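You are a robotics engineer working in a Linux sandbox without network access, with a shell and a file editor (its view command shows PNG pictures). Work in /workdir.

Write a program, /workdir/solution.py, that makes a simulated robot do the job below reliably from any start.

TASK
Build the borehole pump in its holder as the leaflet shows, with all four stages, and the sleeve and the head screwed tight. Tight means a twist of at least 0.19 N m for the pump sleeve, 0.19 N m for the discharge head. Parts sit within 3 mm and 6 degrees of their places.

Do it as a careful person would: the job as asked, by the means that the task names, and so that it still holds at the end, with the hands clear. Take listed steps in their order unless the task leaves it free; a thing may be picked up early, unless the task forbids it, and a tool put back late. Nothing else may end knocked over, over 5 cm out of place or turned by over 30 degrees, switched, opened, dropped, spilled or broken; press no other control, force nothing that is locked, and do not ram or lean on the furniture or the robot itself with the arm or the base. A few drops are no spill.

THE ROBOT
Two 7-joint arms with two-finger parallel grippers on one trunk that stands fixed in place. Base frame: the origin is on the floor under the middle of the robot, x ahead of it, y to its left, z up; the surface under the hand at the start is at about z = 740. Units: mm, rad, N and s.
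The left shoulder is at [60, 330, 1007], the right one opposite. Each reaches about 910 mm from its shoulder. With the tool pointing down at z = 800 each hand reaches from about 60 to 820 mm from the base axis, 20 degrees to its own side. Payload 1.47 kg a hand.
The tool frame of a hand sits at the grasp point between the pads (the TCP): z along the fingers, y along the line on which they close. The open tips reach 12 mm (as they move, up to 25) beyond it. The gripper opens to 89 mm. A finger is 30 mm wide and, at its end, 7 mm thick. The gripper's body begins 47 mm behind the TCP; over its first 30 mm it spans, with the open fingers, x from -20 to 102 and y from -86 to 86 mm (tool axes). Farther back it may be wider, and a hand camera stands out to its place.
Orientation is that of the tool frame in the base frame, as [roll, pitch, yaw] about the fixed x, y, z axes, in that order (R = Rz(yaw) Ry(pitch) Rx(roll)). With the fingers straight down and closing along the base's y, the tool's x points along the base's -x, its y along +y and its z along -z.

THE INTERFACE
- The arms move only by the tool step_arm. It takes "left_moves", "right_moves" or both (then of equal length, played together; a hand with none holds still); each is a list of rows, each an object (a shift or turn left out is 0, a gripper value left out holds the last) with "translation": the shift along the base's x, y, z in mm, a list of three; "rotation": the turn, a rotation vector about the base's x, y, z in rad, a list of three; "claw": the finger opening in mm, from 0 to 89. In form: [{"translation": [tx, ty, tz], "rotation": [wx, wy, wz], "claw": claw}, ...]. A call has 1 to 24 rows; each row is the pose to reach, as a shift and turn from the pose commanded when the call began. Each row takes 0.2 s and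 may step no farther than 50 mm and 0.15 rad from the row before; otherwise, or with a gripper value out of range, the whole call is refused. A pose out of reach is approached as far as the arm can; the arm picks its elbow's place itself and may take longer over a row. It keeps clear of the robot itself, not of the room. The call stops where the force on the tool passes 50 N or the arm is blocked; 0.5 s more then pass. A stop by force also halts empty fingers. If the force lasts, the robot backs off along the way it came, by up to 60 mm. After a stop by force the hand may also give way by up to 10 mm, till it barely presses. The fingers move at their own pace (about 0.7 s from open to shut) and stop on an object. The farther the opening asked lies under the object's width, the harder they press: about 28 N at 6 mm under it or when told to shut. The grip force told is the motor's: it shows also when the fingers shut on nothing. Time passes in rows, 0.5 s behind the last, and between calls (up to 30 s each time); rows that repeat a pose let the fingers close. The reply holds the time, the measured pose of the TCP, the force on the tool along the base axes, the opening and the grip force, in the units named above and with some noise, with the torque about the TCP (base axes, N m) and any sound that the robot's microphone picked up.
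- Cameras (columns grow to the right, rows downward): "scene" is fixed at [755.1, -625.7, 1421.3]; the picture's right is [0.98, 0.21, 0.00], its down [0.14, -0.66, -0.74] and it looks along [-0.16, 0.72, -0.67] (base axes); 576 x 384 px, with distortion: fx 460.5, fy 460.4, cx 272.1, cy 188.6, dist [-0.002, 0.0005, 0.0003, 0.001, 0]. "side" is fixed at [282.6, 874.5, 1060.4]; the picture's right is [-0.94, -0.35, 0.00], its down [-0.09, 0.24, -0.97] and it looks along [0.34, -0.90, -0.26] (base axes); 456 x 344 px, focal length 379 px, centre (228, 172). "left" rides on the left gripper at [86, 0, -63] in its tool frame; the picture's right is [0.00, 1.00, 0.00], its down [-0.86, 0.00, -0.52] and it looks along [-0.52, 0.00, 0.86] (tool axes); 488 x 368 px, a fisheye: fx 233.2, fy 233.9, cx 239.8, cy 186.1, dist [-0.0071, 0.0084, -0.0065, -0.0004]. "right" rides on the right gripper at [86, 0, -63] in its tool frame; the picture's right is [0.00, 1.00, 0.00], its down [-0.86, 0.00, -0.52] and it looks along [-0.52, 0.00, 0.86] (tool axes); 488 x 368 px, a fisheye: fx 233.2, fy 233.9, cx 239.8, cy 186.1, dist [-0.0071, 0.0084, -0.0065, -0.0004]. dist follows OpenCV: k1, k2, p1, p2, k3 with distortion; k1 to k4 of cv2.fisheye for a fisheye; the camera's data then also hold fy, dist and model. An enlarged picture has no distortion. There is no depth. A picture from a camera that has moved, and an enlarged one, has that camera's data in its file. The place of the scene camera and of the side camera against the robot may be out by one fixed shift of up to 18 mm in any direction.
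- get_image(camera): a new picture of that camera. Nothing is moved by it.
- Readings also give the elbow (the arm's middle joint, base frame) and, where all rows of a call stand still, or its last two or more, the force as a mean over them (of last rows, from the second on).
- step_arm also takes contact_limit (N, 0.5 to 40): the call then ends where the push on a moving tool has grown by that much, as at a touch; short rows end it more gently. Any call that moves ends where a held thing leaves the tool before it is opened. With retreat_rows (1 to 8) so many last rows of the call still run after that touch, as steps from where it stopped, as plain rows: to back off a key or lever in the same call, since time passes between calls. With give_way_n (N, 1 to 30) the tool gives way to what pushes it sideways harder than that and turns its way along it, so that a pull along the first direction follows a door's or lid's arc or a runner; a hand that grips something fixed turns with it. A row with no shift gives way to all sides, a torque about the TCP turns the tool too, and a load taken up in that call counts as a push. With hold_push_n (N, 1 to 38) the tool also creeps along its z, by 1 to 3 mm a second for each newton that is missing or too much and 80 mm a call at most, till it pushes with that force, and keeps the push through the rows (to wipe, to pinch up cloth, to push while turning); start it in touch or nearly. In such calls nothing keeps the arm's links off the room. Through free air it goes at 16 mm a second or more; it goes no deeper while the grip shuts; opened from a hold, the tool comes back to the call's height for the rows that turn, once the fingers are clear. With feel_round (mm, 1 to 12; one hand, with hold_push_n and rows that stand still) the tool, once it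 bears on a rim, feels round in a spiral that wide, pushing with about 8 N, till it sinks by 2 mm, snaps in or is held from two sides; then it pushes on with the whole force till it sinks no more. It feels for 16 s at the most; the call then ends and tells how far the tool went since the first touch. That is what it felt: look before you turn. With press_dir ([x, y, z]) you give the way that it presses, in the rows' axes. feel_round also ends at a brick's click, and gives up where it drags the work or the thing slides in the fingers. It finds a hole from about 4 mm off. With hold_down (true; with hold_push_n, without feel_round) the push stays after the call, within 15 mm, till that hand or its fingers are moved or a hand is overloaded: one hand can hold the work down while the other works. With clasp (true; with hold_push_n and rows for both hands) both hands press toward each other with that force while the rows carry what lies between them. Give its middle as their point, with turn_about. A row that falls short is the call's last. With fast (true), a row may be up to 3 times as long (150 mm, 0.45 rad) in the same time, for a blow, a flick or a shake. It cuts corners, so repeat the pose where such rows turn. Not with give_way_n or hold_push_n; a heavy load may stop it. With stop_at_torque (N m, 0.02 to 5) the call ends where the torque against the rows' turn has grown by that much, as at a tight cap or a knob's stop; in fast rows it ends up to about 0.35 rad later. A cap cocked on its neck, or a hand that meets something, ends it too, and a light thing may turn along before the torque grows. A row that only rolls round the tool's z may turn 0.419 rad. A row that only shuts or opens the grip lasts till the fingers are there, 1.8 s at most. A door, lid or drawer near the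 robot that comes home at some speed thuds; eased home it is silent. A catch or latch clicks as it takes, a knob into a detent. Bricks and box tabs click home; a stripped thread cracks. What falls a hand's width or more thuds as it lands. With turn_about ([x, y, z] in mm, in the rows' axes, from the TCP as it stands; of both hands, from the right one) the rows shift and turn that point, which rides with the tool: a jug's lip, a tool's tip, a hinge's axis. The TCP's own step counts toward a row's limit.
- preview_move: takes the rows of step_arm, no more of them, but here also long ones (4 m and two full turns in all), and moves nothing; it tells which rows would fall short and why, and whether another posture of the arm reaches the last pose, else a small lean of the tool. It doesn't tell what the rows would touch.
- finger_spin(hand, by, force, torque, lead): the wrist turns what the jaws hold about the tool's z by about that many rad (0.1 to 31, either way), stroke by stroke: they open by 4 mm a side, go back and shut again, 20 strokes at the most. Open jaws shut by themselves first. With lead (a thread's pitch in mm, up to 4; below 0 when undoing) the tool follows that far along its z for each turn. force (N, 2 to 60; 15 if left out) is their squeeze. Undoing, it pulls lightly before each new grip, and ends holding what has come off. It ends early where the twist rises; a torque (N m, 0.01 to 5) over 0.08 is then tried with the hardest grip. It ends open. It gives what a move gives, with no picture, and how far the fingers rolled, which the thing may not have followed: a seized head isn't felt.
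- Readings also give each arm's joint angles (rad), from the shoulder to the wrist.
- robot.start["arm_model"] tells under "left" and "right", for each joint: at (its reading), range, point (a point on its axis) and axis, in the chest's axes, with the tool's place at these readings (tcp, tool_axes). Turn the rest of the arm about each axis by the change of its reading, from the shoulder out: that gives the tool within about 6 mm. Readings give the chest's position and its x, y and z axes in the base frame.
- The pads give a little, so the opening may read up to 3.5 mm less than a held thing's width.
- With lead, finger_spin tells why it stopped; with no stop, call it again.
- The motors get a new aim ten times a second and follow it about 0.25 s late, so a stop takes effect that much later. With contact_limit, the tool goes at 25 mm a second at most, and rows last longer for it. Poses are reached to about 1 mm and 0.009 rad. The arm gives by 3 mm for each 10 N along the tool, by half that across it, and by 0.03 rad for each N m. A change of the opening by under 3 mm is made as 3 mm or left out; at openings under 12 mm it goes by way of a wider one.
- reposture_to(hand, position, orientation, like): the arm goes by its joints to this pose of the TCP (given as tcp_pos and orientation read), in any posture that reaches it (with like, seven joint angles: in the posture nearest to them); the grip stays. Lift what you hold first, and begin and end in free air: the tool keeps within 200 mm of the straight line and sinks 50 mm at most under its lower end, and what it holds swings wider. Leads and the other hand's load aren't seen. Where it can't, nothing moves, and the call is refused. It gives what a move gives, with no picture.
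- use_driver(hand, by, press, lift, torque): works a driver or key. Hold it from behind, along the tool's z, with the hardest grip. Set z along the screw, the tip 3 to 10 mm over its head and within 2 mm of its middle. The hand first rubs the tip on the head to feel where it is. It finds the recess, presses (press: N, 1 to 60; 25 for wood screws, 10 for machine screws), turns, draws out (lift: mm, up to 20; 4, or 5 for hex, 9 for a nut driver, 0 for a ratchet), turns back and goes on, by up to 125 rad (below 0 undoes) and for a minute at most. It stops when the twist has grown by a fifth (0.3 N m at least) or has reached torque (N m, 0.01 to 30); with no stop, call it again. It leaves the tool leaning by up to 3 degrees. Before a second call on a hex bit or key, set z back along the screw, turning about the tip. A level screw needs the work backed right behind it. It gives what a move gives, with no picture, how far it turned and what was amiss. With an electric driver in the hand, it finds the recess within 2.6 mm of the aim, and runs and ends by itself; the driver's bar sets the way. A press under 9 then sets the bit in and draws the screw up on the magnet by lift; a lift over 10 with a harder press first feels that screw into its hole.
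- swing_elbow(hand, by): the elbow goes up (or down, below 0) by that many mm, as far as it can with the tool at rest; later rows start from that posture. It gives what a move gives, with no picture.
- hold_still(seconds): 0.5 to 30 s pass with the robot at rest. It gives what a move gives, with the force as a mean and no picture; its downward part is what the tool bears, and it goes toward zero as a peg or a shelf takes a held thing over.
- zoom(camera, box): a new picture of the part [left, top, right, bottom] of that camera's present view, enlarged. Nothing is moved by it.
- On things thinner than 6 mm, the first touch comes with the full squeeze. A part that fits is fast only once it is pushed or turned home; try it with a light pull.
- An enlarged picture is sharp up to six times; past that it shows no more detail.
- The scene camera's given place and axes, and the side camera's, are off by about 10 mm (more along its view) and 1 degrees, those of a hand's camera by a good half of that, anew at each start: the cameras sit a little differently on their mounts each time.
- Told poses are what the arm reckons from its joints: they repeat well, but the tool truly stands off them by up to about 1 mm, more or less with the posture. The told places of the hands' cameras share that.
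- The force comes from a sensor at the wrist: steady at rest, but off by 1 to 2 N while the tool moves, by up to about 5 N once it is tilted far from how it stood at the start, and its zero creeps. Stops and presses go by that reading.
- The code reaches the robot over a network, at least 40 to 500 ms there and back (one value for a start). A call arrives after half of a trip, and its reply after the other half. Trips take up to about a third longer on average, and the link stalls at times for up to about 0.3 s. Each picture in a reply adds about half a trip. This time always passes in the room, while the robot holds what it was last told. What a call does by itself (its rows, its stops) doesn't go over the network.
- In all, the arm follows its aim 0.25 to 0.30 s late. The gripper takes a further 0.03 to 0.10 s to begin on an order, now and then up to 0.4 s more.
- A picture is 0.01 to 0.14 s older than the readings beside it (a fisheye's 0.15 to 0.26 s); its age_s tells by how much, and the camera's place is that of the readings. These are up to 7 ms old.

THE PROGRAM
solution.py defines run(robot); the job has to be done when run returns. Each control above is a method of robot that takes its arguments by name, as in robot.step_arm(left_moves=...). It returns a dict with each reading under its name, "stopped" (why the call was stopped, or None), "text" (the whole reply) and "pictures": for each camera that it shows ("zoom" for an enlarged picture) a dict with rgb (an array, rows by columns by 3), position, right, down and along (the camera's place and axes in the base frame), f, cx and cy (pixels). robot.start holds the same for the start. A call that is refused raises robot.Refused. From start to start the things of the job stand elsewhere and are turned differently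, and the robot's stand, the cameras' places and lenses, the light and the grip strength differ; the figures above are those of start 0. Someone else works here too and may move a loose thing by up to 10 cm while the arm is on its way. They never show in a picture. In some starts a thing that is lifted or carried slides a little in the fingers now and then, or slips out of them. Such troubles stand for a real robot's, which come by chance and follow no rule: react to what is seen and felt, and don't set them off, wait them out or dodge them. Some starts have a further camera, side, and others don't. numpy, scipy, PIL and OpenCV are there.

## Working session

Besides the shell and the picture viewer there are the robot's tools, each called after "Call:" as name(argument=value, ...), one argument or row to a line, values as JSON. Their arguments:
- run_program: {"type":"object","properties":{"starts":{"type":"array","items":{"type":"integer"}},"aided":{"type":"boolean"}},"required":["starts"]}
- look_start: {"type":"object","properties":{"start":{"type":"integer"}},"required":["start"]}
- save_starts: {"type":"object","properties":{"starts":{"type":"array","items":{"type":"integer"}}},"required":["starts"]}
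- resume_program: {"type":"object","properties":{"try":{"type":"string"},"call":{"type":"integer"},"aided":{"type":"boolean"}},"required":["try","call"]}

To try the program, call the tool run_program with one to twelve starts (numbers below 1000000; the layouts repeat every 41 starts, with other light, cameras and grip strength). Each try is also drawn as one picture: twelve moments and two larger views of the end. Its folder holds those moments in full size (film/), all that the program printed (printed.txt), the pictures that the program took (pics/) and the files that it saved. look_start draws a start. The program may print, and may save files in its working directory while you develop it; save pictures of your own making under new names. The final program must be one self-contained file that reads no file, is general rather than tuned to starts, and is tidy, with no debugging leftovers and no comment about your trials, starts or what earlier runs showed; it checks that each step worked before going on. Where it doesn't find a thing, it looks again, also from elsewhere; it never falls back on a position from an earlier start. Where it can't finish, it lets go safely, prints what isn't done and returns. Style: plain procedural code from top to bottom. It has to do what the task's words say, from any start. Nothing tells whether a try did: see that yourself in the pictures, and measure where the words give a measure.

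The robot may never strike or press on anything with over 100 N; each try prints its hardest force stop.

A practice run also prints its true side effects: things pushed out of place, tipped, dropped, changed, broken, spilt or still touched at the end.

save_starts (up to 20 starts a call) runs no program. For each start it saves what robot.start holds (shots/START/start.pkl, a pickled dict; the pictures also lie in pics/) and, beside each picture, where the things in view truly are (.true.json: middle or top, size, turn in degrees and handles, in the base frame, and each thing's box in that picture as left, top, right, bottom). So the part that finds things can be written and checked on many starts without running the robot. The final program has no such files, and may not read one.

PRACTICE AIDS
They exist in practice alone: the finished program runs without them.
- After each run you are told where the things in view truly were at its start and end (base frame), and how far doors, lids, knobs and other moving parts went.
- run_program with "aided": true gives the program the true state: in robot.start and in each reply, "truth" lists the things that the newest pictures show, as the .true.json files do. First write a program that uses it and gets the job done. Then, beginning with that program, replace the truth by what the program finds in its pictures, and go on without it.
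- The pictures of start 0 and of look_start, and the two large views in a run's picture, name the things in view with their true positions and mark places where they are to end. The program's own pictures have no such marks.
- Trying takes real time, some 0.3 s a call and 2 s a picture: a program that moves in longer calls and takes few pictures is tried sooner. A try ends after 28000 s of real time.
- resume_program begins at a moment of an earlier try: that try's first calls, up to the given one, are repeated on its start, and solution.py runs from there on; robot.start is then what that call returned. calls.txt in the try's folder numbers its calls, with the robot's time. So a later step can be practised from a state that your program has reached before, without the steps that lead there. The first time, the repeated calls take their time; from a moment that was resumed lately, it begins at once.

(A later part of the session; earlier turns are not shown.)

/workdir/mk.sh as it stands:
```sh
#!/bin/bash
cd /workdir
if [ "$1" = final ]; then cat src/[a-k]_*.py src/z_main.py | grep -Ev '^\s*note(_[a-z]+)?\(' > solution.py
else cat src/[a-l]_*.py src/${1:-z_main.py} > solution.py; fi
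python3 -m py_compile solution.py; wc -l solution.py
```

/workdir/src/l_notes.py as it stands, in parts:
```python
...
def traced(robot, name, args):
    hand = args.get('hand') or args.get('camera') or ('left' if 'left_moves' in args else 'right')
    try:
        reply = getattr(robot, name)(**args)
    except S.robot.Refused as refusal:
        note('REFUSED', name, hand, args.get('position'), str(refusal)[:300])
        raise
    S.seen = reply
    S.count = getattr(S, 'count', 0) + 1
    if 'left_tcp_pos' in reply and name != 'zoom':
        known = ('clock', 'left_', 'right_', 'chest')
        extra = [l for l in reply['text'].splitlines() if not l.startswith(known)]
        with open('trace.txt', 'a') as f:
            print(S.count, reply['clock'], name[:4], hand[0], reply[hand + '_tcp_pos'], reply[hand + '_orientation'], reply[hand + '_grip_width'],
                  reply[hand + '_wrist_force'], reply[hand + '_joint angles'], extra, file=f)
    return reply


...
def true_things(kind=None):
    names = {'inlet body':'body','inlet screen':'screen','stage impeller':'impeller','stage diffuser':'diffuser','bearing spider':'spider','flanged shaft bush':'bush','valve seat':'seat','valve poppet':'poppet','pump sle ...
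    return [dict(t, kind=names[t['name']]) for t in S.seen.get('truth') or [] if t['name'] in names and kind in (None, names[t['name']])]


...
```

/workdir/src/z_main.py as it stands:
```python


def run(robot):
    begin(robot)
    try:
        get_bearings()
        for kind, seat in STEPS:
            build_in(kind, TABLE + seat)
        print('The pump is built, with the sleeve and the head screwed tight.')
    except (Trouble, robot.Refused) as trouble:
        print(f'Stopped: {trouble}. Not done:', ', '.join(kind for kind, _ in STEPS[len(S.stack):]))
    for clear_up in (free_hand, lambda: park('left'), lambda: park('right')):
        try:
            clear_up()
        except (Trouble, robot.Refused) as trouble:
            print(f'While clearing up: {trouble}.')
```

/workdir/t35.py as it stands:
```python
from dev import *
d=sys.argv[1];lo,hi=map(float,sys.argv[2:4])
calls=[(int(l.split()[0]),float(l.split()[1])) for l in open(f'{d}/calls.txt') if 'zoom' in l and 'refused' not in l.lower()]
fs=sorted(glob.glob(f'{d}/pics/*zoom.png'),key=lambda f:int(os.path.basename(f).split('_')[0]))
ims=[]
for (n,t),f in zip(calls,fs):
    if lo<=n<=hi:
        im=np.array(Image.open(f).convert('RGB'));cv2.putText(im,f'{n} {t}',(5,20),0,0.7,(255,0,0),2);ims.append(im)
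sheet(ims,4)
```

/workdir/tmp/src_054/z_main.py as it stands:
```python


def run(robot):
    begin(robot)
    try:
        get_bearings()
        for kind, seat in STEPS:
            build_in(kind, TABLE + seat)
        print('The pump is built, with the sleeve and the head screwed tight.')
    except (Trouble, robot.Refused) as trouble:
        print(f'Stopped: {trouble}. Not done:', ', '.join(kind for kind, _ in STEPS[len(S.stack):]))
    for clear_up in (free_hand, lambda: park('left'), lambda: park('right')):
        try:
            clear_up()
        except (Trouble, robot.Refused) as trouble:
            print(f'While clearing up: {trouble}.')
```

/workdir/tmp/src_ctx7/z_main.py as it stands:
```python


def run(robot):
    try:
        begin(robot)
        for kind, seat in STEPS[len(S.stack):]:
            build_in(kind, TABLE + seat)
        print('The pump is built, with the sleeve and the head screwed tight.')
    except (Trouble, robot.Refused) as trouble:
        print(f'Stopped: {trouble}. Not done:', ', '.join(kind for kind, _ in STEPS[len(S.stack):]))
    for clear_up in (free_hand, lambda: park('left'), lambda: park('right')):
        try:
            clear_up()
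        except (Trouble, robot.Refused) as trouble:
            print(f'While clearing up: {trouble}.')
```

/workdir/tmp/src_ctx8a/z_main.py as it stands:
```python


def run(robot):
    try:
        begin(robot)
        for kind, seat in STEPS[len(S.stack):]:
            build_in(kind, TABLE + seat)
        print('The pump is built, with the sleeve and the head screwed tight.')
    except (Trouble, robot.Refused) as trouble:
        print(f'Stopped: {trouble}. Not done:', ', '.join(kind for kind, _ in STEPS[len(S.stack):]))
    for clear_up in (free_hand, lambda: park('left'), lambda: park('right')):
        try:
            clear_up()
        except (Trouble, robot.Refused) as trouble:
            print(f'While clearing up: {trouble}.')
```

View /workdir/runs/069_start100051/film.png

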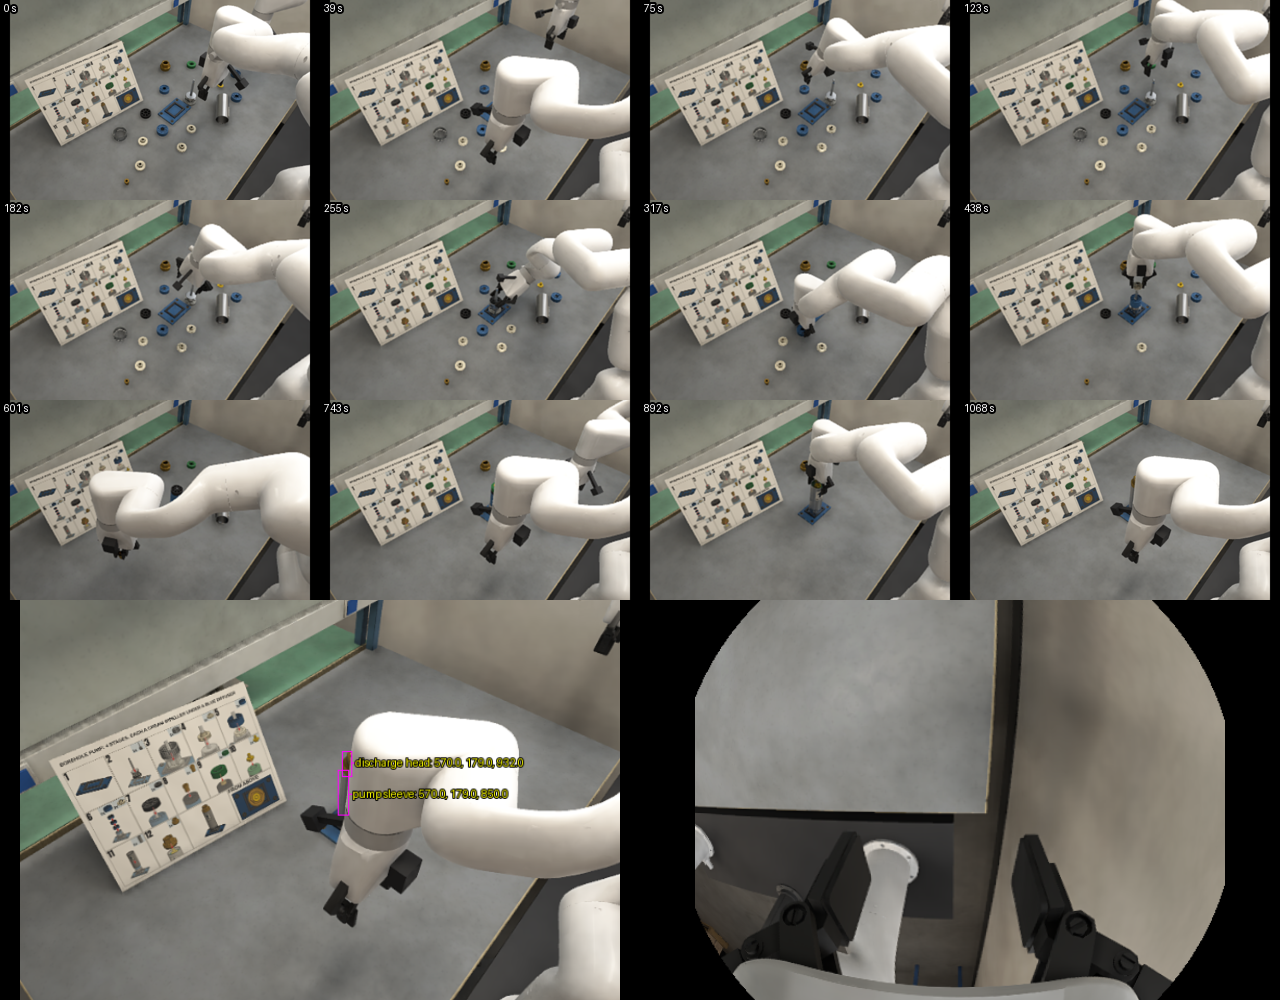

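Call:
run_program(
  starts=[100053,100054,100055,100056,100057,100058,100059,100060,100061],
)

```text
start 100053: the program ran to its end; ended at 1103 s after 485 calls; force stops 0; side effects: none; picture: runs/070_start100053/film.png
truly, at the start (base frame, mm): inlet body middle [463.0, 131.0, 813.0], turned -80.0 degrees; inlet screen middle [371.0, 22.0, 752.0], turned 35.0 degrees; stage impeller middle [707.0, 360.0, 749.0], turned -110.0 degrees; stage diffuser middle [644.0, -138.0, 750.0], turned -10.0 degrees; stage impeller middle [598.0, 398.0, 749.0], turned -18.0 degrees; stage diffuser middle [786.0, -309.0, 750.0], turned 113.0 degrees; stage impeller middle [629.0, 83.0, 749.0], turned -30.0 degrees; stage diffuser middle [561.0, -244.0, 750.0], turned -115.0 degrees; stage impeller middle [666.0, 239.0, 749.0], turned 166.0 degrees; stage diffuser middle [506.0, -398.0, 750.0], turned -47.0 degrees; bearing spider middle [328.0, 170.0, 748.0], turned -108.0 degrees; flanged shaft bush middle [648.0, -75.0, 752.0], turned 15.0 degrees; valve seat middle [350.0, -310.0, 749.0], turned -162.0 degrees; valve poppet middle [503.0, -76.0, 754.0], turned 99.0 degrees; pump sleeve middle [439.0, -127.0, 769.0], turned -52.0 degrees; discharge head middle [733.0, -181.0, 762.0], turned 30.0 degrees
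truly, at the end (base frame, mm): inlet body middle [570.0, -21.0, 821.0], turned -91.0 degrees; inlet screen middle [570.0, -21.0, 770.0], turned -147.0 degrees; stage impeller middle [570.0, -21.0, 863.0], turned -91.0 degrees; stage diffuser middle [571.0, -21.0, 804.0], turned 96.0 degrees; stage impeller middle [570.0, -21.0, 823.0], turned 32.0 degrees; stage diffuser middle [570.0, -21.0, 864.0], turned -158.0 degrees; stage impeller middle [570.0, -21.0, 803.0], turned 29.0 degrees; stage diffuser middle [570.0, -21.0, 844.0], turned 3.0 degrees; stage impeller middle [570.0, -21.0, 843.0], turned -92.0 degrees; stage diffuser middle [570.0, -21.0, 824.0], turned 87.0 degrees; bearing spider middle [570.0, -21.0, 882.0], turned 160.0 degrees; flanged shaft bush middle [570.0, -21.0, 886.0], turned 53.0 degrees; valve seat middle [570.0, -21.0, 899.0], turned 137.0 degrees; valve poppet middle [571.0, -21.0, 915.0], turned 71.0 degrees; pump sleeve middle [570.0, -21.0, 850.0], turned -31.0 degrees; discharge head middle [570.0, -21.0, 932.0], turned 146.0 degrees
The pump is built, with the sleeve and the head screwed tight.

start 100054: the program ran to its end; ended at 1172 s after 557 calls; force stops 0; side effects: none; picture: runs/070_start100054/film.png
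truly, at the start (base frame, mm): inlet body middle [569.0, 244.0, 813.0], turned 160.0 degrees; inlet screen middle [453.0, 396.0, 752.0], turned 157.0 degrees; stage impeller middle [773.0, 208.0, 749.0], turned -145.0 degrees; stage diffuser middle [523.0, 11.0, 750.0], turned -95.0 degrees; stage impeller middle [565.0, 388.0, 749.0], turned 166.0 degrees; stage diffuser middle [796.0, -90.0, 750.0], turned -92.0 degrees; stage impeller middle [684.0, 264.0, 749.0], turned 138.0 degrees; stage diffuser middle [395.0, -30.0, 750.0], turned -80.0 degrees; stage impeller middle [493.0, 288.0, 749.0], turned -92.0 degrees; stage diffuser middle [822.0, -190.0, 750.0], turned -37.0 degrees; bearing spider middle [670.0, 413.0, 748.0], turned 67.0 degrees; flanged shaft bush middle [548.0, 128.0, 752.0], turned 177.0 degrees; valve seat middle [389.0, -158.0, 749.0], turned -107.0 degrees; valve poppet middle [606.0, 48.0, 754.0], turned -144.0 degrees; pump sleeve middle [636.0, -162.0, 769.0], turned 113.0 degrees; discharge head middle [722.0, 46.0, 762.0], turned -70.0 degrees
truly, at the end (base frame, mm): inlet body middle [620.0, 130.0, 821.0], turned 91.0 degrees; inlet screen middle [620.0, 130.0, 770.0], turned -63.0 degrees; stage impeller middle [620.0, 130.0, 863.0], turned -89.0 degrees; stage diffuser middle [621.0, 130.0, 804.0], turned 22.0 degrees; stage impeller middle [620.0, 130.0, 803.0], turned -88.0 degrees; stage diffuser middle [621.0, 130.0, 864.0], turned -29.0 degrees; stage impeller middle [620.0, 130.0, 823.0], turned -149.0 degrees; stage diffuser middle [621.0, 130.0, 824.0], turned 41.0 degrees; stage impeller middle [620.0, 130.0, 843.0], turned 149.0 degrees; stage diffuser middle [620.0, 130.0, 844.0], turned 26.0 degrees; bearing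 spider middle [620.0, 130.0, 882.0], turned 142.0 degrees; flanged shaft bush middle [620.0, 130.0, 886.0], turned 100.0 degrees; valve seat middle [620.0, 130.0, 899.0], turned -168.0 degrees; valve poppet middle [621.0, 130.0, 915.0], turned -156.0 degrees; pump sleeve middle [620.0, 130.0, 850.0], turned -13.0 degrees; discharge head middle [620.0, 130.0, 932.0], turned -53.0 degrees
Trying again: the poppet does not go onto its seat.
The pump is built, with the sleeve and the head screwed tight.

start 100055: the program ran to its end; ended at 918 s after 510 calls; force stops 0; side effects: none; picture: runs/070_start100055/film.png
truly, at the start (base frame, mm): inlet body middle [672.0, 220.0, 813.0], turned 139.0 degrees; inlet screen middle [697.0, 341.0, 752.0], turned -139.0 degrees; stage impeller middle [541.0, 264.0, 749.0], turned -146.0 degrees; stage diffuser middle [641.0, 83.0, 750.0], turned -129.0 degrees; stage impeller middle [443.0, 422.0, 749.0], turned -10.0 degrees; stage diffuser middle [523.0, 2.0, 750.0], turned -80.0 degrees; stage impeller middle [445.0, 356.0, 749.0], turned -111.0 degrees; stage diffuser middle [653.0, -81.0, 750.0], turned 98.0 degrees; stage impeller middle [492.0, 121.0, 749.0], turned -3.0 degrees; stage diffuser middle [769.0, -79.0, 750.0], turned 144.0 degrees; bearing spider middle [545.0, 335.0, 748.0], turned -97.0 degrees; flanged shaft bush middle [509.0, 195.0, 752.0], turned 90.0 degrees; valve seat middle [407.0, -213.0, 749.0], turned -30.0 degrees; valve poppet middle [697.0, 3.0, 754.0], turned 143.0 degrees; pump sleeve middle [593.0, -211.0, 769.0], turned -71.0 degrees; discharge head middle [722.0, -214.0, 762.0], turned 22.0 degrees
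truly, at the end (base frame, mm): inlet body middle [570.0, 130.0, 821.0], turned 91.0 degrees; inlet screen middle [570.0, 130.0, 770.0], turned -164.0 degrees; stage impeller middle [570.0, 130.0, 823.0], turned -26.0 degrees; stage diffuser middle [570.0, 130.0, 804.0], turned -142.0 degrees; stage impeller middle [570.0, 130.0, 843.0], turned -88.0 degrees; stage diffuser middle [571.0, 130.0, 824.0], turned 41.0 degrees; stage impeller middle [570.0, 130.0, 863.0], turned 152.0 degrees; stage diffuser middle [570.0, 130.0, 864.0], turned 174.0 degrees; stage impeller middle [570.0, 130.0, 803.0], turned -28.0 degrees; stage diffuser middle [571.0, 130.0, 844.0], turned -170.0 degrees; bearing spider middle [570.0, 130.0, 882.0], turned -18.0 degrees; flanged shaft bush middle [570.0, 130.0, 886.0], turned 100.0 degrees; valve seat middle [571.0, 130.0, 899.0], turned 79.0 degrees; valve poppet middle [571.0, 131.0, 915.0], turned -140.0 degrees; pump sleeve middle [570.0, 130.0, 850.0], turned -25.0 degrees; discharge head middle [570.0, 130.0, 932.0], turned 146.0 degrees
Trying again: the impeller was not gripped.
The pump is built, with the sleeve and the head screwed tight.

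start 100056: the program ran to its end; ended at 1172 s after 623 calls; force stops 0; side effects: none; picture: runs/070_start100056/film.png
truly, at the start (base frame, mm): inlet body middle [811.0, -95.0, 813.0], turned 99.0 degrees; inlet screen middle [597.0, 180.0, 752.0], turned -162.0 degrees; stage impeller middle [499.0, 326.0, 749.0], turned -59.0 degrees; stage diffuser middle [302.0, -122.0, 750.0], turned -95.0 degrees; stage impeller middle [658.0, 365.0, 749.0], turned 145.0 degrees; stage diffuser middle [828.0, -253.0, 750.0], turned -177.0 degrees; stage impeller middle [401.0, 82.0, 749.0], turned -124.0 degrees; stage diffuser middle [588.0, -80.0, 750.0], turned -18.0 degrees; stage impeller middle [589.0, 284.0, 749.0], turned -79.0 degrees; stage diffuser middle [473.0, -231.0, 750.0], turned 120.0 degrees; bearing spider middle [351.0, 174.0, 748.0], turned -88.0 degrees; flanged shaft bush middle [517.0, 24.0, 752.0], turned 170.0 degrees; valve seat middle [465.0, -346.0, 749.0], turned 22.0 degrees; valve poppet middle [404.0, -57.0, 754.0], turned 41.0 degrees; pump sleeve middle [690.0, 8.0, 769.0], turned 158.0 degrees; discharge head middle [638.0, -221.0, 762.0], turned -90.0 degrees
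truly, at the end (base frame, mm): inlet body middle [570.0, 30.0, 821.0], turned 92.0 degrees; inlet screen middle [570.0, 30.0, 770.0], turned 156.0 degrees; stage impeller middle [570.0, 30.0, 843.0], turned -29.0 degrees; stage diffuser middle [570.0, 30.0, 844.0], turned -78.0 degrees; stage impeller middle [570.0, 30.0, 803.0], turned -146.0 degrees; stage diffuser middle [570.0, 30.0, 864.0], turned -147.0 degrees; stage impeller middle [570.0, 30.0, 863.0], turned -30.0 degrees; stage diffuser middle [571.0, 30.0, 804.0], turned 57.0 degrees; stage impeller middle [570.0, 30.0, 823.0], turned 32.0 degrees; stage diffuser middle [570.0, 30.0, 824.0], turned -134.0 degrees; bearing spider middle [570.0, 30.0, 882.0], turned -41.0 degrees; flanged shaft bush middle [570.0, 30.0, 886.0], turned 144.0 degrees; valve seat middle [570.0, 30.0, 899.0], turned 82.0 degrees; valve poppet middle [571.0, 30.0, 915.0], turned 160.0 degrees; pump sleeve middle [570.0, 30.0, 850.0], turned 163.0 degrees; discharge head middle [570.0, 30.0, 932.0], turned 31.0 degrees
Trying again: the sleeve is no longer where it was.
Trying again: the sleeve is no longer where it was.
Trying again: the sleeve is no longer where it was.
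The pump is built, with the sleeve and the head screwed tight.

start 100057: the program ran to its end; ended at 974 s after 483 calls; force stops 0; side effects: none; picture: runs/070_start100057/film.png
truly, at the start (base frame, mm): inlet body middle [878.0, -80.0, 813.0], turned 21.0 degrees; inlet screen middle [510.0, 362.0, 752.0], turned 58.0 degrees; stage impeller middle [563.0, 508.0, 749.0], turned -131.0 degrees; stage diffuser middle [614.0, -73.0, 750.0], turned 117.0 degrees; stage impeller middle [703.0, 230.0, 749.0], turned -45.0 degrees; stage diffuser middle [351.0, -205.0, 750.0], turned -112.0 degrees; stage impeller middle [749.0, 10.0, 749.0], turned -36.0 degrees; stage diffuser middle [697.0, -249.0, 750.0], turned 121.0 degrees; stage impeller middle [573.0, 278.0, 749.0], turned -167.0 degrees; stage diffuser middle [526.0, 19.0, 750.0], turned 76.0 degrees; bearing spider middle [528.0, 176.0, 748.0], turned -157.0 degrees; flanged shaft bush middle [696.0, 395.0, 752.0], turned 126.0 degrees; valve seat middle [541.0, -155.0, 749.0], turned 174.0 degrees; valve poppet middle [399.0, 17.0, 754.0], turned -170.0 degrees; pump sleeve middle [741.0, 111.0, 769.0], turned -110.0 degrees; discharge head middle [737.0, -114.0, 762.0], turned -79.0 degrees
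truly, at the end (base frame, mm): inlet body middle [620.0, 80.0, 821.0], turned 90.0 degrees; inlet screen middle [620.0, 79.0, 770.0], turned -140.0 degrees; stage impeller middle [620.0, 80.0, 803.0], turned -89.0 degrees; stage diffuser middle [620.0, 80.0, 824.0], turned -138.0 degrees; stage impeller middle [620.0, 80.0, 823.0], turned 30.0 degrees; stage diffuser middle [620.0, 80.0, 864.0], turned -22.0 degrees; stage impeller middle [620.0, 80.0, 863.0], turned -30.0 degrees; stage diffuser middle [620.0, 80.0, 844.0], turned -134.0 degrees; stage impeller middle [620.0, 80.0, 843.0], turned -90.0 degrees; stage diffuser middle [620.0, 80.0, 804.0], turned 81.0 degrees; bearing spider middle [620.0, 80.0, 882.0], turned -98.0 degrees; flanged shaft bush middle [620.0, 80.0, 886.0], turned -177.0 degrees; valve seat middle [620.0, 80.0, 899.0], turned -80.0 degrees; valve poppet middle [620.0, 80.0, 915.0], turned -65.0 degrees; pump sleeve middle [620.0, 80.0, 850.0], turned -95.0 degrees; discharge head middle [620.0, 80.0, 932.0], turned -4.0 degrees
The pump is built, with the sleeve and the head screwed tight.

start 100058: the program ran to its end; ended at 1013 s after 555 calls; force stops 0; side effects: none; picture: runs/070_start100058/film.png
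truly, at the start (base frame, mm): inlet body middle [771.0, 190.0, 813.0], turned -50.0 degrees; inlet screen middle [669.0, 188.0, 752.0], turned 66.0 degrees; stage impeller middle [600.0, -53.0, 749.0], turned -24.0 degrees; stage diffuser middle [655.0, -333.0, 750.0], turned -166.0 degrees; stage impeller middle [546.0, 68.0, 749.0], turned 123.0 degrees; stage diffuser middle [543.0, -168.0, 750.0], turned -72.0 degrees; stage impeller middle [491.0, 136.0, 749.0], turned -169.0 degrees; stage diffuser middle [870.0, -121.0, 750.0], turned 173.0 degrees; stage impeller middle [676.0, 348.0, 749.0], turned -71.0 degrees; stage diffuser middle [530.0, -248.0, 750.0], turned 158.0 degrees; bearing spider middle [591.0, 378.0, 748.0], turned -153.0 degrees; flanged shaft bush middle [802.0, 415.0, 752.0], turned 179.0 degrees; valve seat middle [502.0, -66.0, 749.0], turned 33.0 degrees; valve poppet middle [801.0, -260.0, 754.0], turned 160.0 degrees; pump sleeve middle [739.0, -80.0, 769.0], turned 76.0 degrees; discharge head middle [701.0, -248.0, 762.0], turned 61.0 degrees
truly, at the end (base frame, mm): inlet body middle [670.0, 30.0, 821.0], turned -91.0 degrees; inlet screen middle [670.0, 30.0, 770.0], turned 22.0 degrees; stage impeller middle [670.0, 29.0, 803.0], turned 90.0 degrees; stage diffuser middle [669.0, 29.0, 824.0], turned -59.0 degrees; stage impeller middle [670.0, 30.0, 863.0], turned -149.0 degrees; stage diffuser middle [670.0, 30.0, 804.0], turned 37.0 degrees; stage impeller middle [670.0, 30.0, 843.0], turned -90.0 degrees; stage diffuser middle [670.0, 30.0, 864.0], turned -128.0 degrees; stage impeller middle [670.0, 30.0, 823.0], turned 30.0 degrees; stage diffuser middle [670.0, 29.0, 844.0], turned -107.0 degrees; bearing spider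 middle [670.0, 30.0, 882.0], turned -92.0 degrees; flanged shaft bush middle [669.0, 30.0, 886.0], turned 168.0 degrees; valve seat middle [670.0, 30.0, 899.0], turned 140.0 degrees; valve poppet middle [670.0, 30.0, 915.0], turned -2.0 degrees; pump sleeve middle [670.0, 30.0, 850.0], turned -108.0 degrees; discharge head middle [670.0, 30.0, 932.0], turned 165.0 degrees
Trying again: the poppet slipped out of the fingers.
Trying again: the head is caught on the pump.
The pump is built, with the sleeve and the head screwed tight.

start 100059: the program ran to its end; ended at 1046 s after 478 calls; force stops 0; side effects: none; picture: runs/070_start100059/film.png
truly, at the start (base frame, mm): inlet body middle [334.0, 132.0, 813.0], turned 140.0 degrees; inlet screen middle [653.0, 262.0, 752.0], turned 153.0 degrees; stage impeller middle [557.0, 442.0, 749.0], turned 106.0 degrees; stage diffuser middle [732.0, 46.0, 750.0], turned -127.0 degrees; stage impeller middle [563.0, 216.0, 749.0], turned 127.0 degrees; stage diffuser middle [363.0, 33.0, 750.0], turned 36.0 degrees; stage impeller middle [462.0, 198.0, 749.0], turned 2.0 degrees; stage diffuser middle [797.0, -99.0, 750.0], turned 158.0 degrees; stage impeller middle [340.0, 313.0, 749.0], turned 111.0 degrees; stage diffuser middle [513.0, -205.0, 750.0], turned -138.0 degrees; bearing spider middle [721.0, 375.0, 748.0], turned -153.0 degrees; flanged shaft bush middle [622.0, 148.0, 752.0], turned -129.0 degrees; valve seat middle [626.0, -313.0, 749.0], turned -143.0 degrees; valve poppet middle [681.0, -191.0, 754.0], turned -35.0 degrees; pump sleeve middle [452.0, 30.0, 769.0], turned -164.0 degrees; discharge head middle [587.0, -47.0, 762.0], turned -165.0 degrees
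truly, at the end (base frame, mm): inlet body middle [570.0, 80.0, 821.0], turned 90.0 degrees; inlet screen middle [570.0, 79.0, 770.0], turned 108.0 degrees; stage impeller middle [570.0, 79.0, 803.0], turned -150.0 degrees; stage diffuser middle [569.0, 80.0, 844.0], turned -82.0 degrees; stage impeller middle [570.0, 80.0, 823.0], turned -153.0 degrees; stage diffuser middle [570.0, 80.0, 824.0], turned 143.0 degrees; stage impeller middle [570.0, 80.0, 843.0], turned 91.0 degrees; stage diffuser middle [570.0, 80.0, 864.0], turned -171.0 degrees; stage impeller middle [569.0, 80.0, 863.0], turned 30.0 degrees; stage diffuser middle [570.0, 79.0, 804.0], turned -21.0 degrees; bearing spider middle [570.0, 80.0, 882.0], turned -96.0 degrees; flanged shaft bush middle [570.0, 80.0, 886.0], turned -177.0 degrees; valve seat middle [569.0, 80.0, 899.0], turned -9.0 degrees; valve poppet middle [569.0, 80.0, 915.0], turned 99.0 degrees; pump sleeve middle [570.0, 80.0, 850.0], turned -31.0 degrees; discharge head middle [570.0, 80.0, 932.0], turned -62.0 degrees
The pump is built, with the sleeve and the head screwed tight.

start 100060: the program ran to its end; ended at 1185 s after 554 calls; force stops 0; side effects: none; picture: runs/070_start100060/film.png
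truly, at the start (base frame, mm): inlet body middle [606.0, 345.0, 813.0], turned -56.0 degrees; inlet screen middle [687.0, 482.0, 752.0], turned -12.0 degrees; stage impeller middle [713.0, 332.0, 749.0], turned 24.0 degrees; stage diffuser middle [628.0, 27.0, 750.0], turned -5.0 degrees; stage impeller middle [443.0, 527.0, 749.0], turned -167.0 degrees; stage diffuser middle [498.0, 194.0, 750.0], turned -160.0 degrees; stage impeller middle [453.0, 420.0, 749.0], turned 70.0 degrees; stage diffuser middle [812.0, -28.0, 750.0], turned 2.0 degrees; stage impeller middle [421.0, 116.0, 749.0], turned 132.0 degrees; stage diffuser middle [510.0, -10.0, 750.0], turned -42.0 degrees; bearing spider middle [444.0, 281.0, 748.0], turned -69.0 degrees; flanged shaft bush middle [366.0, 216.0, 752.0], turned 122.0 degrees; valve seat middle [525.0, -90.0, 749.0], turned -85.0 degrees; valve poppet middle [708.0, -51.0, 754.0], turned 44.0 degrees; pump sleeve middle [753.0, 78.0, 769.0], turned 88.0 degrees; discharge head middle [672.0, 191.0, 762.0], turned 178.0 degrees
truly, at the end (base frame, mm): inlet body middle [570.0, 179.0, 821.0], turned -89.0 degrees; inlet screen middle [571.0, 179.0, 770.0], turned -39.0 degrees; stage impeller middle [570.0, 179.0, 803.0], turned 91.0 degrees; stage diffuser middle [571.0, 179.0, 824.0], turned 98.0 degrees; stage impeller middle [570.0, 179.0, 823.0], turned -149.0 degrees; stage diffuser middle [571.0, 179.0, 804.0], turned 125.0 degrees; stage impeller middle [570.0, 179.0, 863.0], turned 151.0 degrees; stage diffuser middle [570.0, 180.0, 864.0], turned 33.0 degrees; stage impeller middle [570.0, 179.0, 843.0], turned -149.0 degrees; stage diffuser middle [571.0, 179.0, 844.0], turned 62.0 degrees; bearing spider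 middle [570.0, 180.0, 882.0], turned 22.0 degrees; flanged shaft bush middle [570.0, 179.0, 886.0], turned -102.0 degrees; valve seat middle [570.0, 179.0, 899.0], turned 36.0 degrees; valve poppet middle [570.0, 179.0, 915.0], turned 92.0 degrees; pump sleeve middle [570.0, 179.0, 850.0], turned -3.0 degrees; discharge head middle [570.0, 179.0, 932.0], turned -92.0 degrees
the holder is not seen clearly
Trying again: the bush was not gripped.
The pump is built, with the sleeve and the head screwed tight.

start 100061: the program ran to its end; ended at 960 s after 517 calls; force stops 0; side effects: none; picture: runs/070_start100061/film.png
truly, at the start (base frame, mm): inlet body middle [678.0, 52.0, 813.0], turned -171.0 degrees; inlet screen middle [434.0, 125.0, 752.0], turned 171.0 degrees; stage impeller middle [442.0, 26.0, 749.0], turned -27.0 degrees; stage diffuser middle [489.0, -145.0, 750.0], turned -90.0 degrees; stage impeller middle [678.0, 232.0, 749.0], turned -50.0 degrees; stage diffuser middle [503.0, -65.0, 750.0], turned -174.0 degrees; stage impeller middle [532.0, 255.0, 749.0], turned -136.0 degrees; stage diffuser middle [627.0, -32.0, 750.0], turned 156.0 degrees; stage impeller middle [690.0, 402.0, 749.0], turned 136.0 degrees; stage diffuser middle [602.0, -157.0, 750.0], turned 62.0 degrees; bearing spider middle [497.0, 461.0, 748.0], turned 37.0 degrees; flanged shaft bush middle [533.0, 311.0, 752.0], turned 107.0 degrees; valve seat middle [644.0, -252.0, 749.0], turned 156.0 degrees; valve poppet middle [509.0, 52.0, 754.0], turned -137.0 degrees; pump sleeve middle [773.0, -198.0, 769.0], turned -107.0 degrees; discharge head middle [777.0, -48.0, 762.0], turned 40.0 degrees
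truly, at the end (base frame, mm): inlet body middle [570.0, 80.0, 821.0], turned 89.0 degrees; inlet screen middle [570.0, 80.0, 770.0], turned 175.0 degrees; stage impeller middle [570.0, 80.0, 863.0], turned 90.0 degrees; stage diffuser middle [569.0, 80.0, 864.0], turned 31.0 degrees; stage impeller middle [570.0, 80.0, 803.0], turned 30.0 degrees; stage diffuser middle [570.0, 80.0, 824.0], turned -67.0 degrees; stage impeller middle [569.0, 80.0, 843.0], turned -31.0 degrees; stage diffuser middle [570.0, 80.0, 804.0], turned -130.0 degrees; stage impeller middle [570.0, 80.0, 823.0], turned -150.0 degrees; stage diffuser middle [569.0, 80.0, 844.0], turned -177.0 degrees; bearing spider middle [570.0, 80.0, 882.0], turned 81.0 degrees; flanged shaft bush middle [569.0, 80.0, 886.0], turned 172.0 degrees; valve seat middle [570.0, 80.0, 899.0], turned -69.0 degrees; valve poppet middle [570.0, 79.0, 915.0], turned -122.0 degrees; pump sleeve middle [570.0, 80.0, 850.0], turned -42.0 degrees; discharge head middle [570.0, 80.0, 932.0], turned 67.0 degrees
Trying again: the impeller was not gripped.
The pump is built, with the sleeve and the head screwed tight.
```

```bash
cd /workdir; d=runs/070_start100056; grep -n zoom $d/calls.txt | awk '{print $1}' | sed 's/.*://' | tail -62 | xargs; python3 t35.py $d 385 623; python3 - <<'E'
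import cv2
im=cv2.imread('/workdir/tmp/a.png');h=488
import numpy as np
n=im.shape[0]//h;w=im.shape[1]//4
tiles=[im[i*h:(i+1)*h,j*w:(j+1)*w] for i in range(n) for j in range(4)]
tiles=[cv2.resize(t,(220,220),interpolation=cv2.INTER_AREA) for t in tiles]
while len(tiles)%8: tiles.append(np.zeros_like(tiles[0]))
cv2.imwrite('/workdir/tmp/a.png',np.vstack([np.hstack(tiles[i:i+8]) for i in range(0,len(tiles),8)]))
E
```

```text
195 197 208 214 223 230 236 245 247 254 260 269 277 282 291 293 301 305 314 322 327 336 344 348 357 364 369 378 386 391 400 407 411 416 431 436 440 445 450 456 462 477 482 486 491 497 503 508 523 528 532 537 543 549 564 573 581 590 595 604 612 622
```

View /workdir/tmp/a.png

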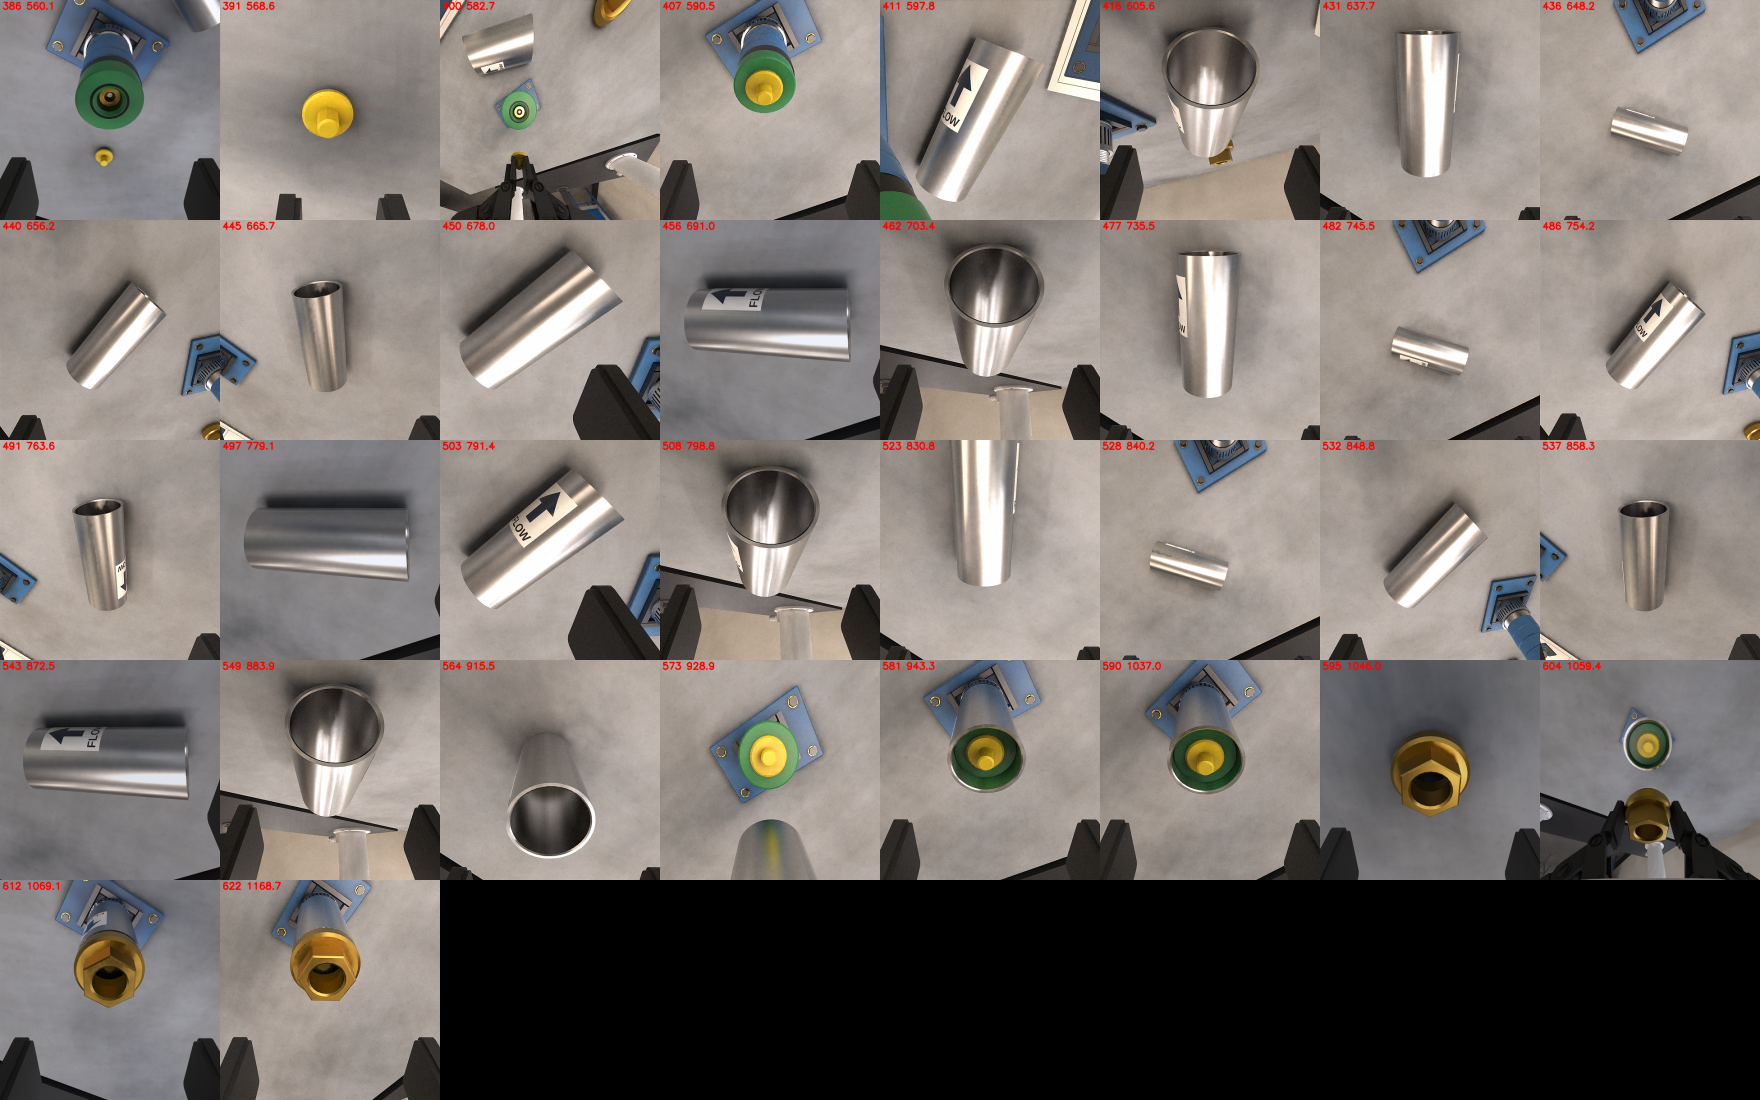

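```bash
cd /workdir; cat src/y_sleeve.py; python3 - <<'E'
p='src/l_notes.py'
s=open(p).read()
s=s.replace("""reply[hand + '_wrist_force'], reply[hand + '_joint angles'], extra, file=f)""",
"""reply[hand + '_wrist_force'], [(t['centre'], t.get('tilt'), t['yaw']) for t in true_things('sleeve')], reply[hand + '_moment'], reply[hand + '_joint angles'], extra, file=f)""")
open(p,'w').write(s)
E
./mk.sh
```

```text
def run(robot):
    begin(robot)
    get_bearings()
    for go in range(2):
        try:
            sleeve = search('sleeve')[0]
            read_arrow(sleeve)
            vars(sleeve).update(vars(reversed_(sleeve)))
            if go:
                vars(sleeve).update(vars(reversed_(sleeve)))
                grips = [g for g in cross_grips('sleeve') if g.lies and g.stands]
                cost, hand, grip, axes = plan_across(sleeve, grips)
                sleeve.rot = axes
                take(hand, sleeve, (sleeve.place + axes @ grip.place, axes @ grip.rot), 58)
                sleeve = set_aside(leaning(0, np.pi / 2))
                vars(sleeve).update(vars(reversed_(sleeve)))
            stand_up(sleeve)
            S.arrow_read = False
            sleeve = search('sleeve')[0]
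            read_arrow(sleeve)
            note('UP1', sleeve.rot[2, 2], [(t['centre'], t['tilt']) for t in true_things('sleeve')])
            move_away(sleeve)
            sleeve = search('sleeve')[0]
            read_arrow(sleeve)
            note('UP2', sleeve.rot[2, 2], [(t['centre'], t['tilt']) for t in true_things('sleeve')])
        except Trouble as trouble:
            note('TROUBLE', trouble)
1713 solution.py
```

Call:
run_program(
  starts=[100056],
  aided=true,
)

```text
start 100056: the program ran to its end; ended at 1077 s after 584 calls; force stops 0; side effects: none; picture: runs/071_start100056/film.png
truly, at the start (base frame, mm): inlet body middle [811.0, -95.0, 813.0], turned 99.0 degrees; inlet screen middle [597.0, 180.0, 752.0], turned -162.0 degrees; stage impeller middle [499.0, 326.0, 749.0], turned -59.0 degrees; stage diffuser middle [302.0, -122.0, 750.0], turned -95.0 degrees; stage impeller middle [658.0, 365.0, 749.0], turned 145.0 degrees; stage diffuser middle [828.0, -253.0, 750.0], turned -177.0 degrees; stage impeller middle [401.0, 82.0, 749.0], turned -124.0 degrees; stage diffuser middle [588.0, -80.0, 750.0], turned -18.0 degrees; stage impeller middle [589.0, 284.0, 749.0], turned -79.0 degrees; stage diffuser middle [473.0, -231.0, 750.0], turned 120.0 degrees; bearing spider middle [351.0, 174.0, 748.0], turned -88.0 degrees; flanged shaft bush middle [517.0, 24.0, 752.0], turned 170.0 degrees; valve seat middle [465.0, -346.0, 749.0], turned 22.0 degrees; valve poppet middle [404.0, -57.0, 754.0], turned 41.0 degrees; pump sleeve middle [690.0, 8.0, 769.0], turned 158.0 degrees; discharge head middle [638.0, -221.0, 762.0], turned -90.0 degrees
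truly, at the end (base frame, mm): inlet body middle [570.0, 30.0, 821.0], turned 92.0 degrees; inlet screen middle [570.0, 30.0, 770.0], turned 148.0 degrees; stage impeller middle [570.0, 29.0, 863.0], turned -89.0 degrees; stage diffuser middle [570.0, 29.0, 844.0], turned -77.0 degrees; stage impeller middle [570.0, 29.0, 823.0], turned 152.0 degrees; stage diffuser middle [570.0, 29.0, 864.0], turned -143.0 degrees; stage impeller middle [570.0, 29.0, 843.0], turned -27.0 degrees; stage diffuser middle [570.0, 30.0, 804.0], turned 58.0 degrees; stage impeller middle [570.0, 30.0, 803.0], turned 32.0 degrees; stage diffuser middle [570.0, 30.0, 824.0], turned -133.0 degrees; bearing spider middle [570.0, 29.0, 882.0], turned -40.0 degrees; flanged shaft bush middle [570.0, 29.0, 886.0], turned 144.0 degrees; valve seat middle [570.0, 29.0, 899.0], turned 79.0 degrees; valve poppet middle [571.0, 29.0, 915.0], turned 157.0 degrees; pump sleeve middle [570.0, 30.0, 850.0], turned 163.0 degrees; discharge head middle [570.0, 30.0, 932.0], turned 29.0 degrees
Trying again: the impeller was not gripped.
Trying again: the poppet slipped out of the fingers.
Trying again: the sleeve is no longer where it was.
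The pump is built, with the sleeve and the head screwed tight.
```

```bash
cd /workdir; ./mk.sh final; md5sum solution.py; d=runs/071_start100056; grep -nE "across|put|sleeve" $d/notes.txt | cut -c1-150 | tail -32; n=$(grep -E "across" $d/notes.txt | head -1 | cut -d' ' -f1); awk -v n=$n '$2>n-1 && $2<n+45' $d/trace.txt | sed -E 's/\] \[[-0-9., ]+\] \[("|'"'"'|\]).*$/]/' | cut -c1-200
```

```text
1589 solution.py
407392d8458bb10563f03796866ec178  solution.py
3:79 [('screen', 0.96), ('head', 0.89), ('diffuser', 0.87), ('impeller', 0.86), ('impeller', 0.85), ('diffuser', 0.85), ('seat', 0.84), ('poppet', 0.8
7:104 put bush 0.0 [390. 450. 740.]
175:697 locate sleeve 0.49 0.71 [-0.26  1.13  0.03]
177:697 across sleeve 0.87 left (3.141592653589793, 58) 1.0 True True
178:704 locate sleeve 0.65 0.64 [-0.86 -1.44  0.  ]
179:711 grip sleeve 56.6 [ 0.23 -0.24  0.37] 34.35
180:712 put sleeve 0.96 [390. 150. 740.]
182:737 locate sleeve 0.04 0.03 [-7.46 -7.39  0.  ]
183:747 missing 0 ['sleeve']
184:747 stray sleeve [(array([424. , 182. , 768.9]), 0.6126499266295389)]
185:766 pose sleeve 0.73 [421.93 182.96 769.33] 89.73
186:766 TROUBLE the sleeve is no longer where it was
187:781 locate sleeve 0.7 0.71 [-1.41 -0.78  0.  ]
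189:781 across sleeve 0.52 left (3.141592653589793, 58) 1.0 True True
190:793 locate sleeve 0.71 0.7 [0.78 0.04 0.  ]
191:799 grip sleeve 56.6 [ 0.57  0.17 -0.54] 32.89
192:801 put sleeve 0.96 [390. 150. 740.]
194:825 locate sleeve 0.66 0.66 [ 0.01 -0.45  0.  ]
195:831 grip sleeve 56.6 [-0.54 -0.17  0.09] 0.24
196:839 held sleeve [-0.47 -0.27 -0.    0.  ] [-0.79 -0.27 -0.69  0.  ] [0.87 0.86]
197:839 TRUTH sleeve [-0.55 -0.31 -0.5 ] tilt 0 0.0 yaw -10.89
199:849 lower sleeve False 0.2 [-0.09 -0.31  0.2 ] [-0.6, -0.5, -3.5]
200:854 YAWS sleeve [('bod', 821, 0.0), ('imp', 863, 0.0), ('imp', 823, 0.0), ('imp', 843, 1.0), ('imp', 803, 0.0)]
201:854 seated sleeve 0.0 0.8 0.8 0.41
202:910 spin sleeve 14.0 None [-0.54  0.43 -1.71]
203:936 spin sleeve 4.01 the twist at the wrist rose to the torque asked for [-0.44  0.43 -2.21]
204:940 YAWS sleeve [('bod', 821, 2.0), ('imp', 863, 1.0), ('imp', 823, 1.0), ('imp', 843, 3.0), ('imp', 803, 1.0)]
205:940 seated sleeve 0.0 0.83 0.83 0.48
461 696.2 step l [574.8, 40.1, 933.9] [2.868, 0.124, 1.505] 88.9 [0.2, -0.5, -0.3] [([690.0, 8.0, 769.0], 90, 158.0)] [0.06, 0.0, 0.05]
462 697.3 hold r [339.9, -460.6, 1037.1] [-3.141, 0.0, 0.0] 70.3 [-0.1, 0.3, 0.0] [([690.0, 8.0, 769.0], 90, 158.0)] [-0.05, -0.01, 0.0]
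464 700.1 step l [574.9, 40.1, 1006.3] [2.866, 0.124, 1.504] 88.9 [0.1, -0.6, -0.4] [([690.0, 8.0, 769.0], 90, 158.0)] [0.07, -0.02, 0.06]
465 701.9 repo l [702.7, 83.5, 1007.4] [2.892, 0.555, 1.079] 88.9 [0.0, -0.5, -0.2] [([690.0, 8.0, 769.0], 90, 158.0)] [0.05, 0.0, 0.02]
466 703.8 step l [702.0, 84.2, 840.7] [2.894, 0.559, 1.086] 71.4 [0.3, -0.4, 0.2] [([690.0, 8.0, 769.0], 90, 158.0)] [0.06, 0.02, 0.01]
467 704.9 hold r [339.9, -460.6, 1037.0] [-3.141, 0.0, 0.0] 70.3 [-0.2, 0.3, -0.2] [([690.0, 8.0, 769.0], 90, 158.0)] [-0.05, -0.03, 0.0]
469 706.4 step l [700.8, 62.9, 811.1] [2.895, 0.56, 1.082] 71.4 [0.3, -0.4, -0.2] [([690.0, 8.0, 769.0], 90, 158.0)] [0.03, 0.02, 0.01]
470 709.0 step l [700.1, 37.1, 775.0] [2.895, 0.56, 1.082] 71.4 [0.6, -0.6, -0.1] [([690.0, 8.0, 769.0], 90, 158.0)] [0.05, 0.06, -0.01]
471 711.0 step l [700.0, 36.8, 775.2] [2.902, 0.555, 1.085] 56.6 [0.3, -0.7, 0.3] [([690.0, 8.0, 769.0], 90, 160.0)] [0.03, 0.01, 0.0]
472 712.2 step l [700.4, 37.5, 834.3] [2.899, 0.553, 1.084] 56.6 [0.0, -0.6, -3.6] [([690.0, 9.0, 828.0], 90, 163.0)] [0.13, -0.04, 0.03]
473 714.8 step l [699.9, 37.5, 1014.6] [2.899, 0.555, 1.086] 56.6 [0.2, -0.6, -3.1] [([690.0, 9.0, 1008.0], 90, 158.0)] [0.15, -0.03, 0.01]
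474 720.0 repo l [394.6, 154.5, 1078.7] [-3.135, -1.005, -2.356] 56.6 [0.2, -0.2, -4.0] [([386.0, 146.0, 1047.0], 25, 58.0)] [-0.02, 0.05, -0.02]
475 721.8 step l [394.2, 155.3, 899.9] [-3.14, -0.996, -2.353] 56.6 [0.2, -0.5, -3.3] [([385.0, 147.0, 868.0], 25, 57.0)] [0.06, -0.01, -0.04]
476 725.1 step l [393.4, 154.1, 845.2] [-3.138, -1.0, -2.356] 56.6 [0.4, -0.2, -3.2] [([385.0, 146.0, 814.0], 25, 58.0)] [0.03, 0.02, -0.03]
477 726.4 step l [394.3, 154.5, 845.4] [-3.136, -0.998, -2.356] 67.6 [0.6, 0.1, 1.2] [([386.0, 147.0, 814.0], 26, 58.0)] [0.06, -0.03, -0.02]
478 727.8 step l [441.2, 202.5, 888.3] [-3.138, -1.0, -2.356] 67.6 [0.4, -0.1, -0.3] [([422.0, 183.0, 769.0], 90, 135.0)] [-0.01, 0.06, -0.03]
479 729.5 step l [441.5, 202.3, 1002.6] [-3.136, -0.998, -2.356] 67.6 [0.4, -0.2, -0.2] [([422.0, 183.0, 769.0], 90, 135.0)] [0.0, 0.04, -0.03]
480 734.6 repo l [389.8, 149.2, 997.6] [3.14, -0.001, 0.782] 67.6 [0.3, -0.4, 0.0] [([422.0, 183.0, 769.0], 90, 135.0)] [0.04, 0.03, 0.02]
481 735.8 step l [388.7, 149.9, 948.5] [-3.141, 0.0, 0.791] 71.4 [0.0, -0.5, 0.1] [([422.0, 183.0, 769.0], 90, 135.0)] [0.07, -0.01, 0.03]
482 737.0 hold r [339.9, -460.6, 1037.1] [-3.141, 0.0, 0.0] 70.3 [-0.2, 0.3, -0.1] [([422.0, 183.0, 769.0], 90, 135.0)] [-0.06, -0.01, 0.0]
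```

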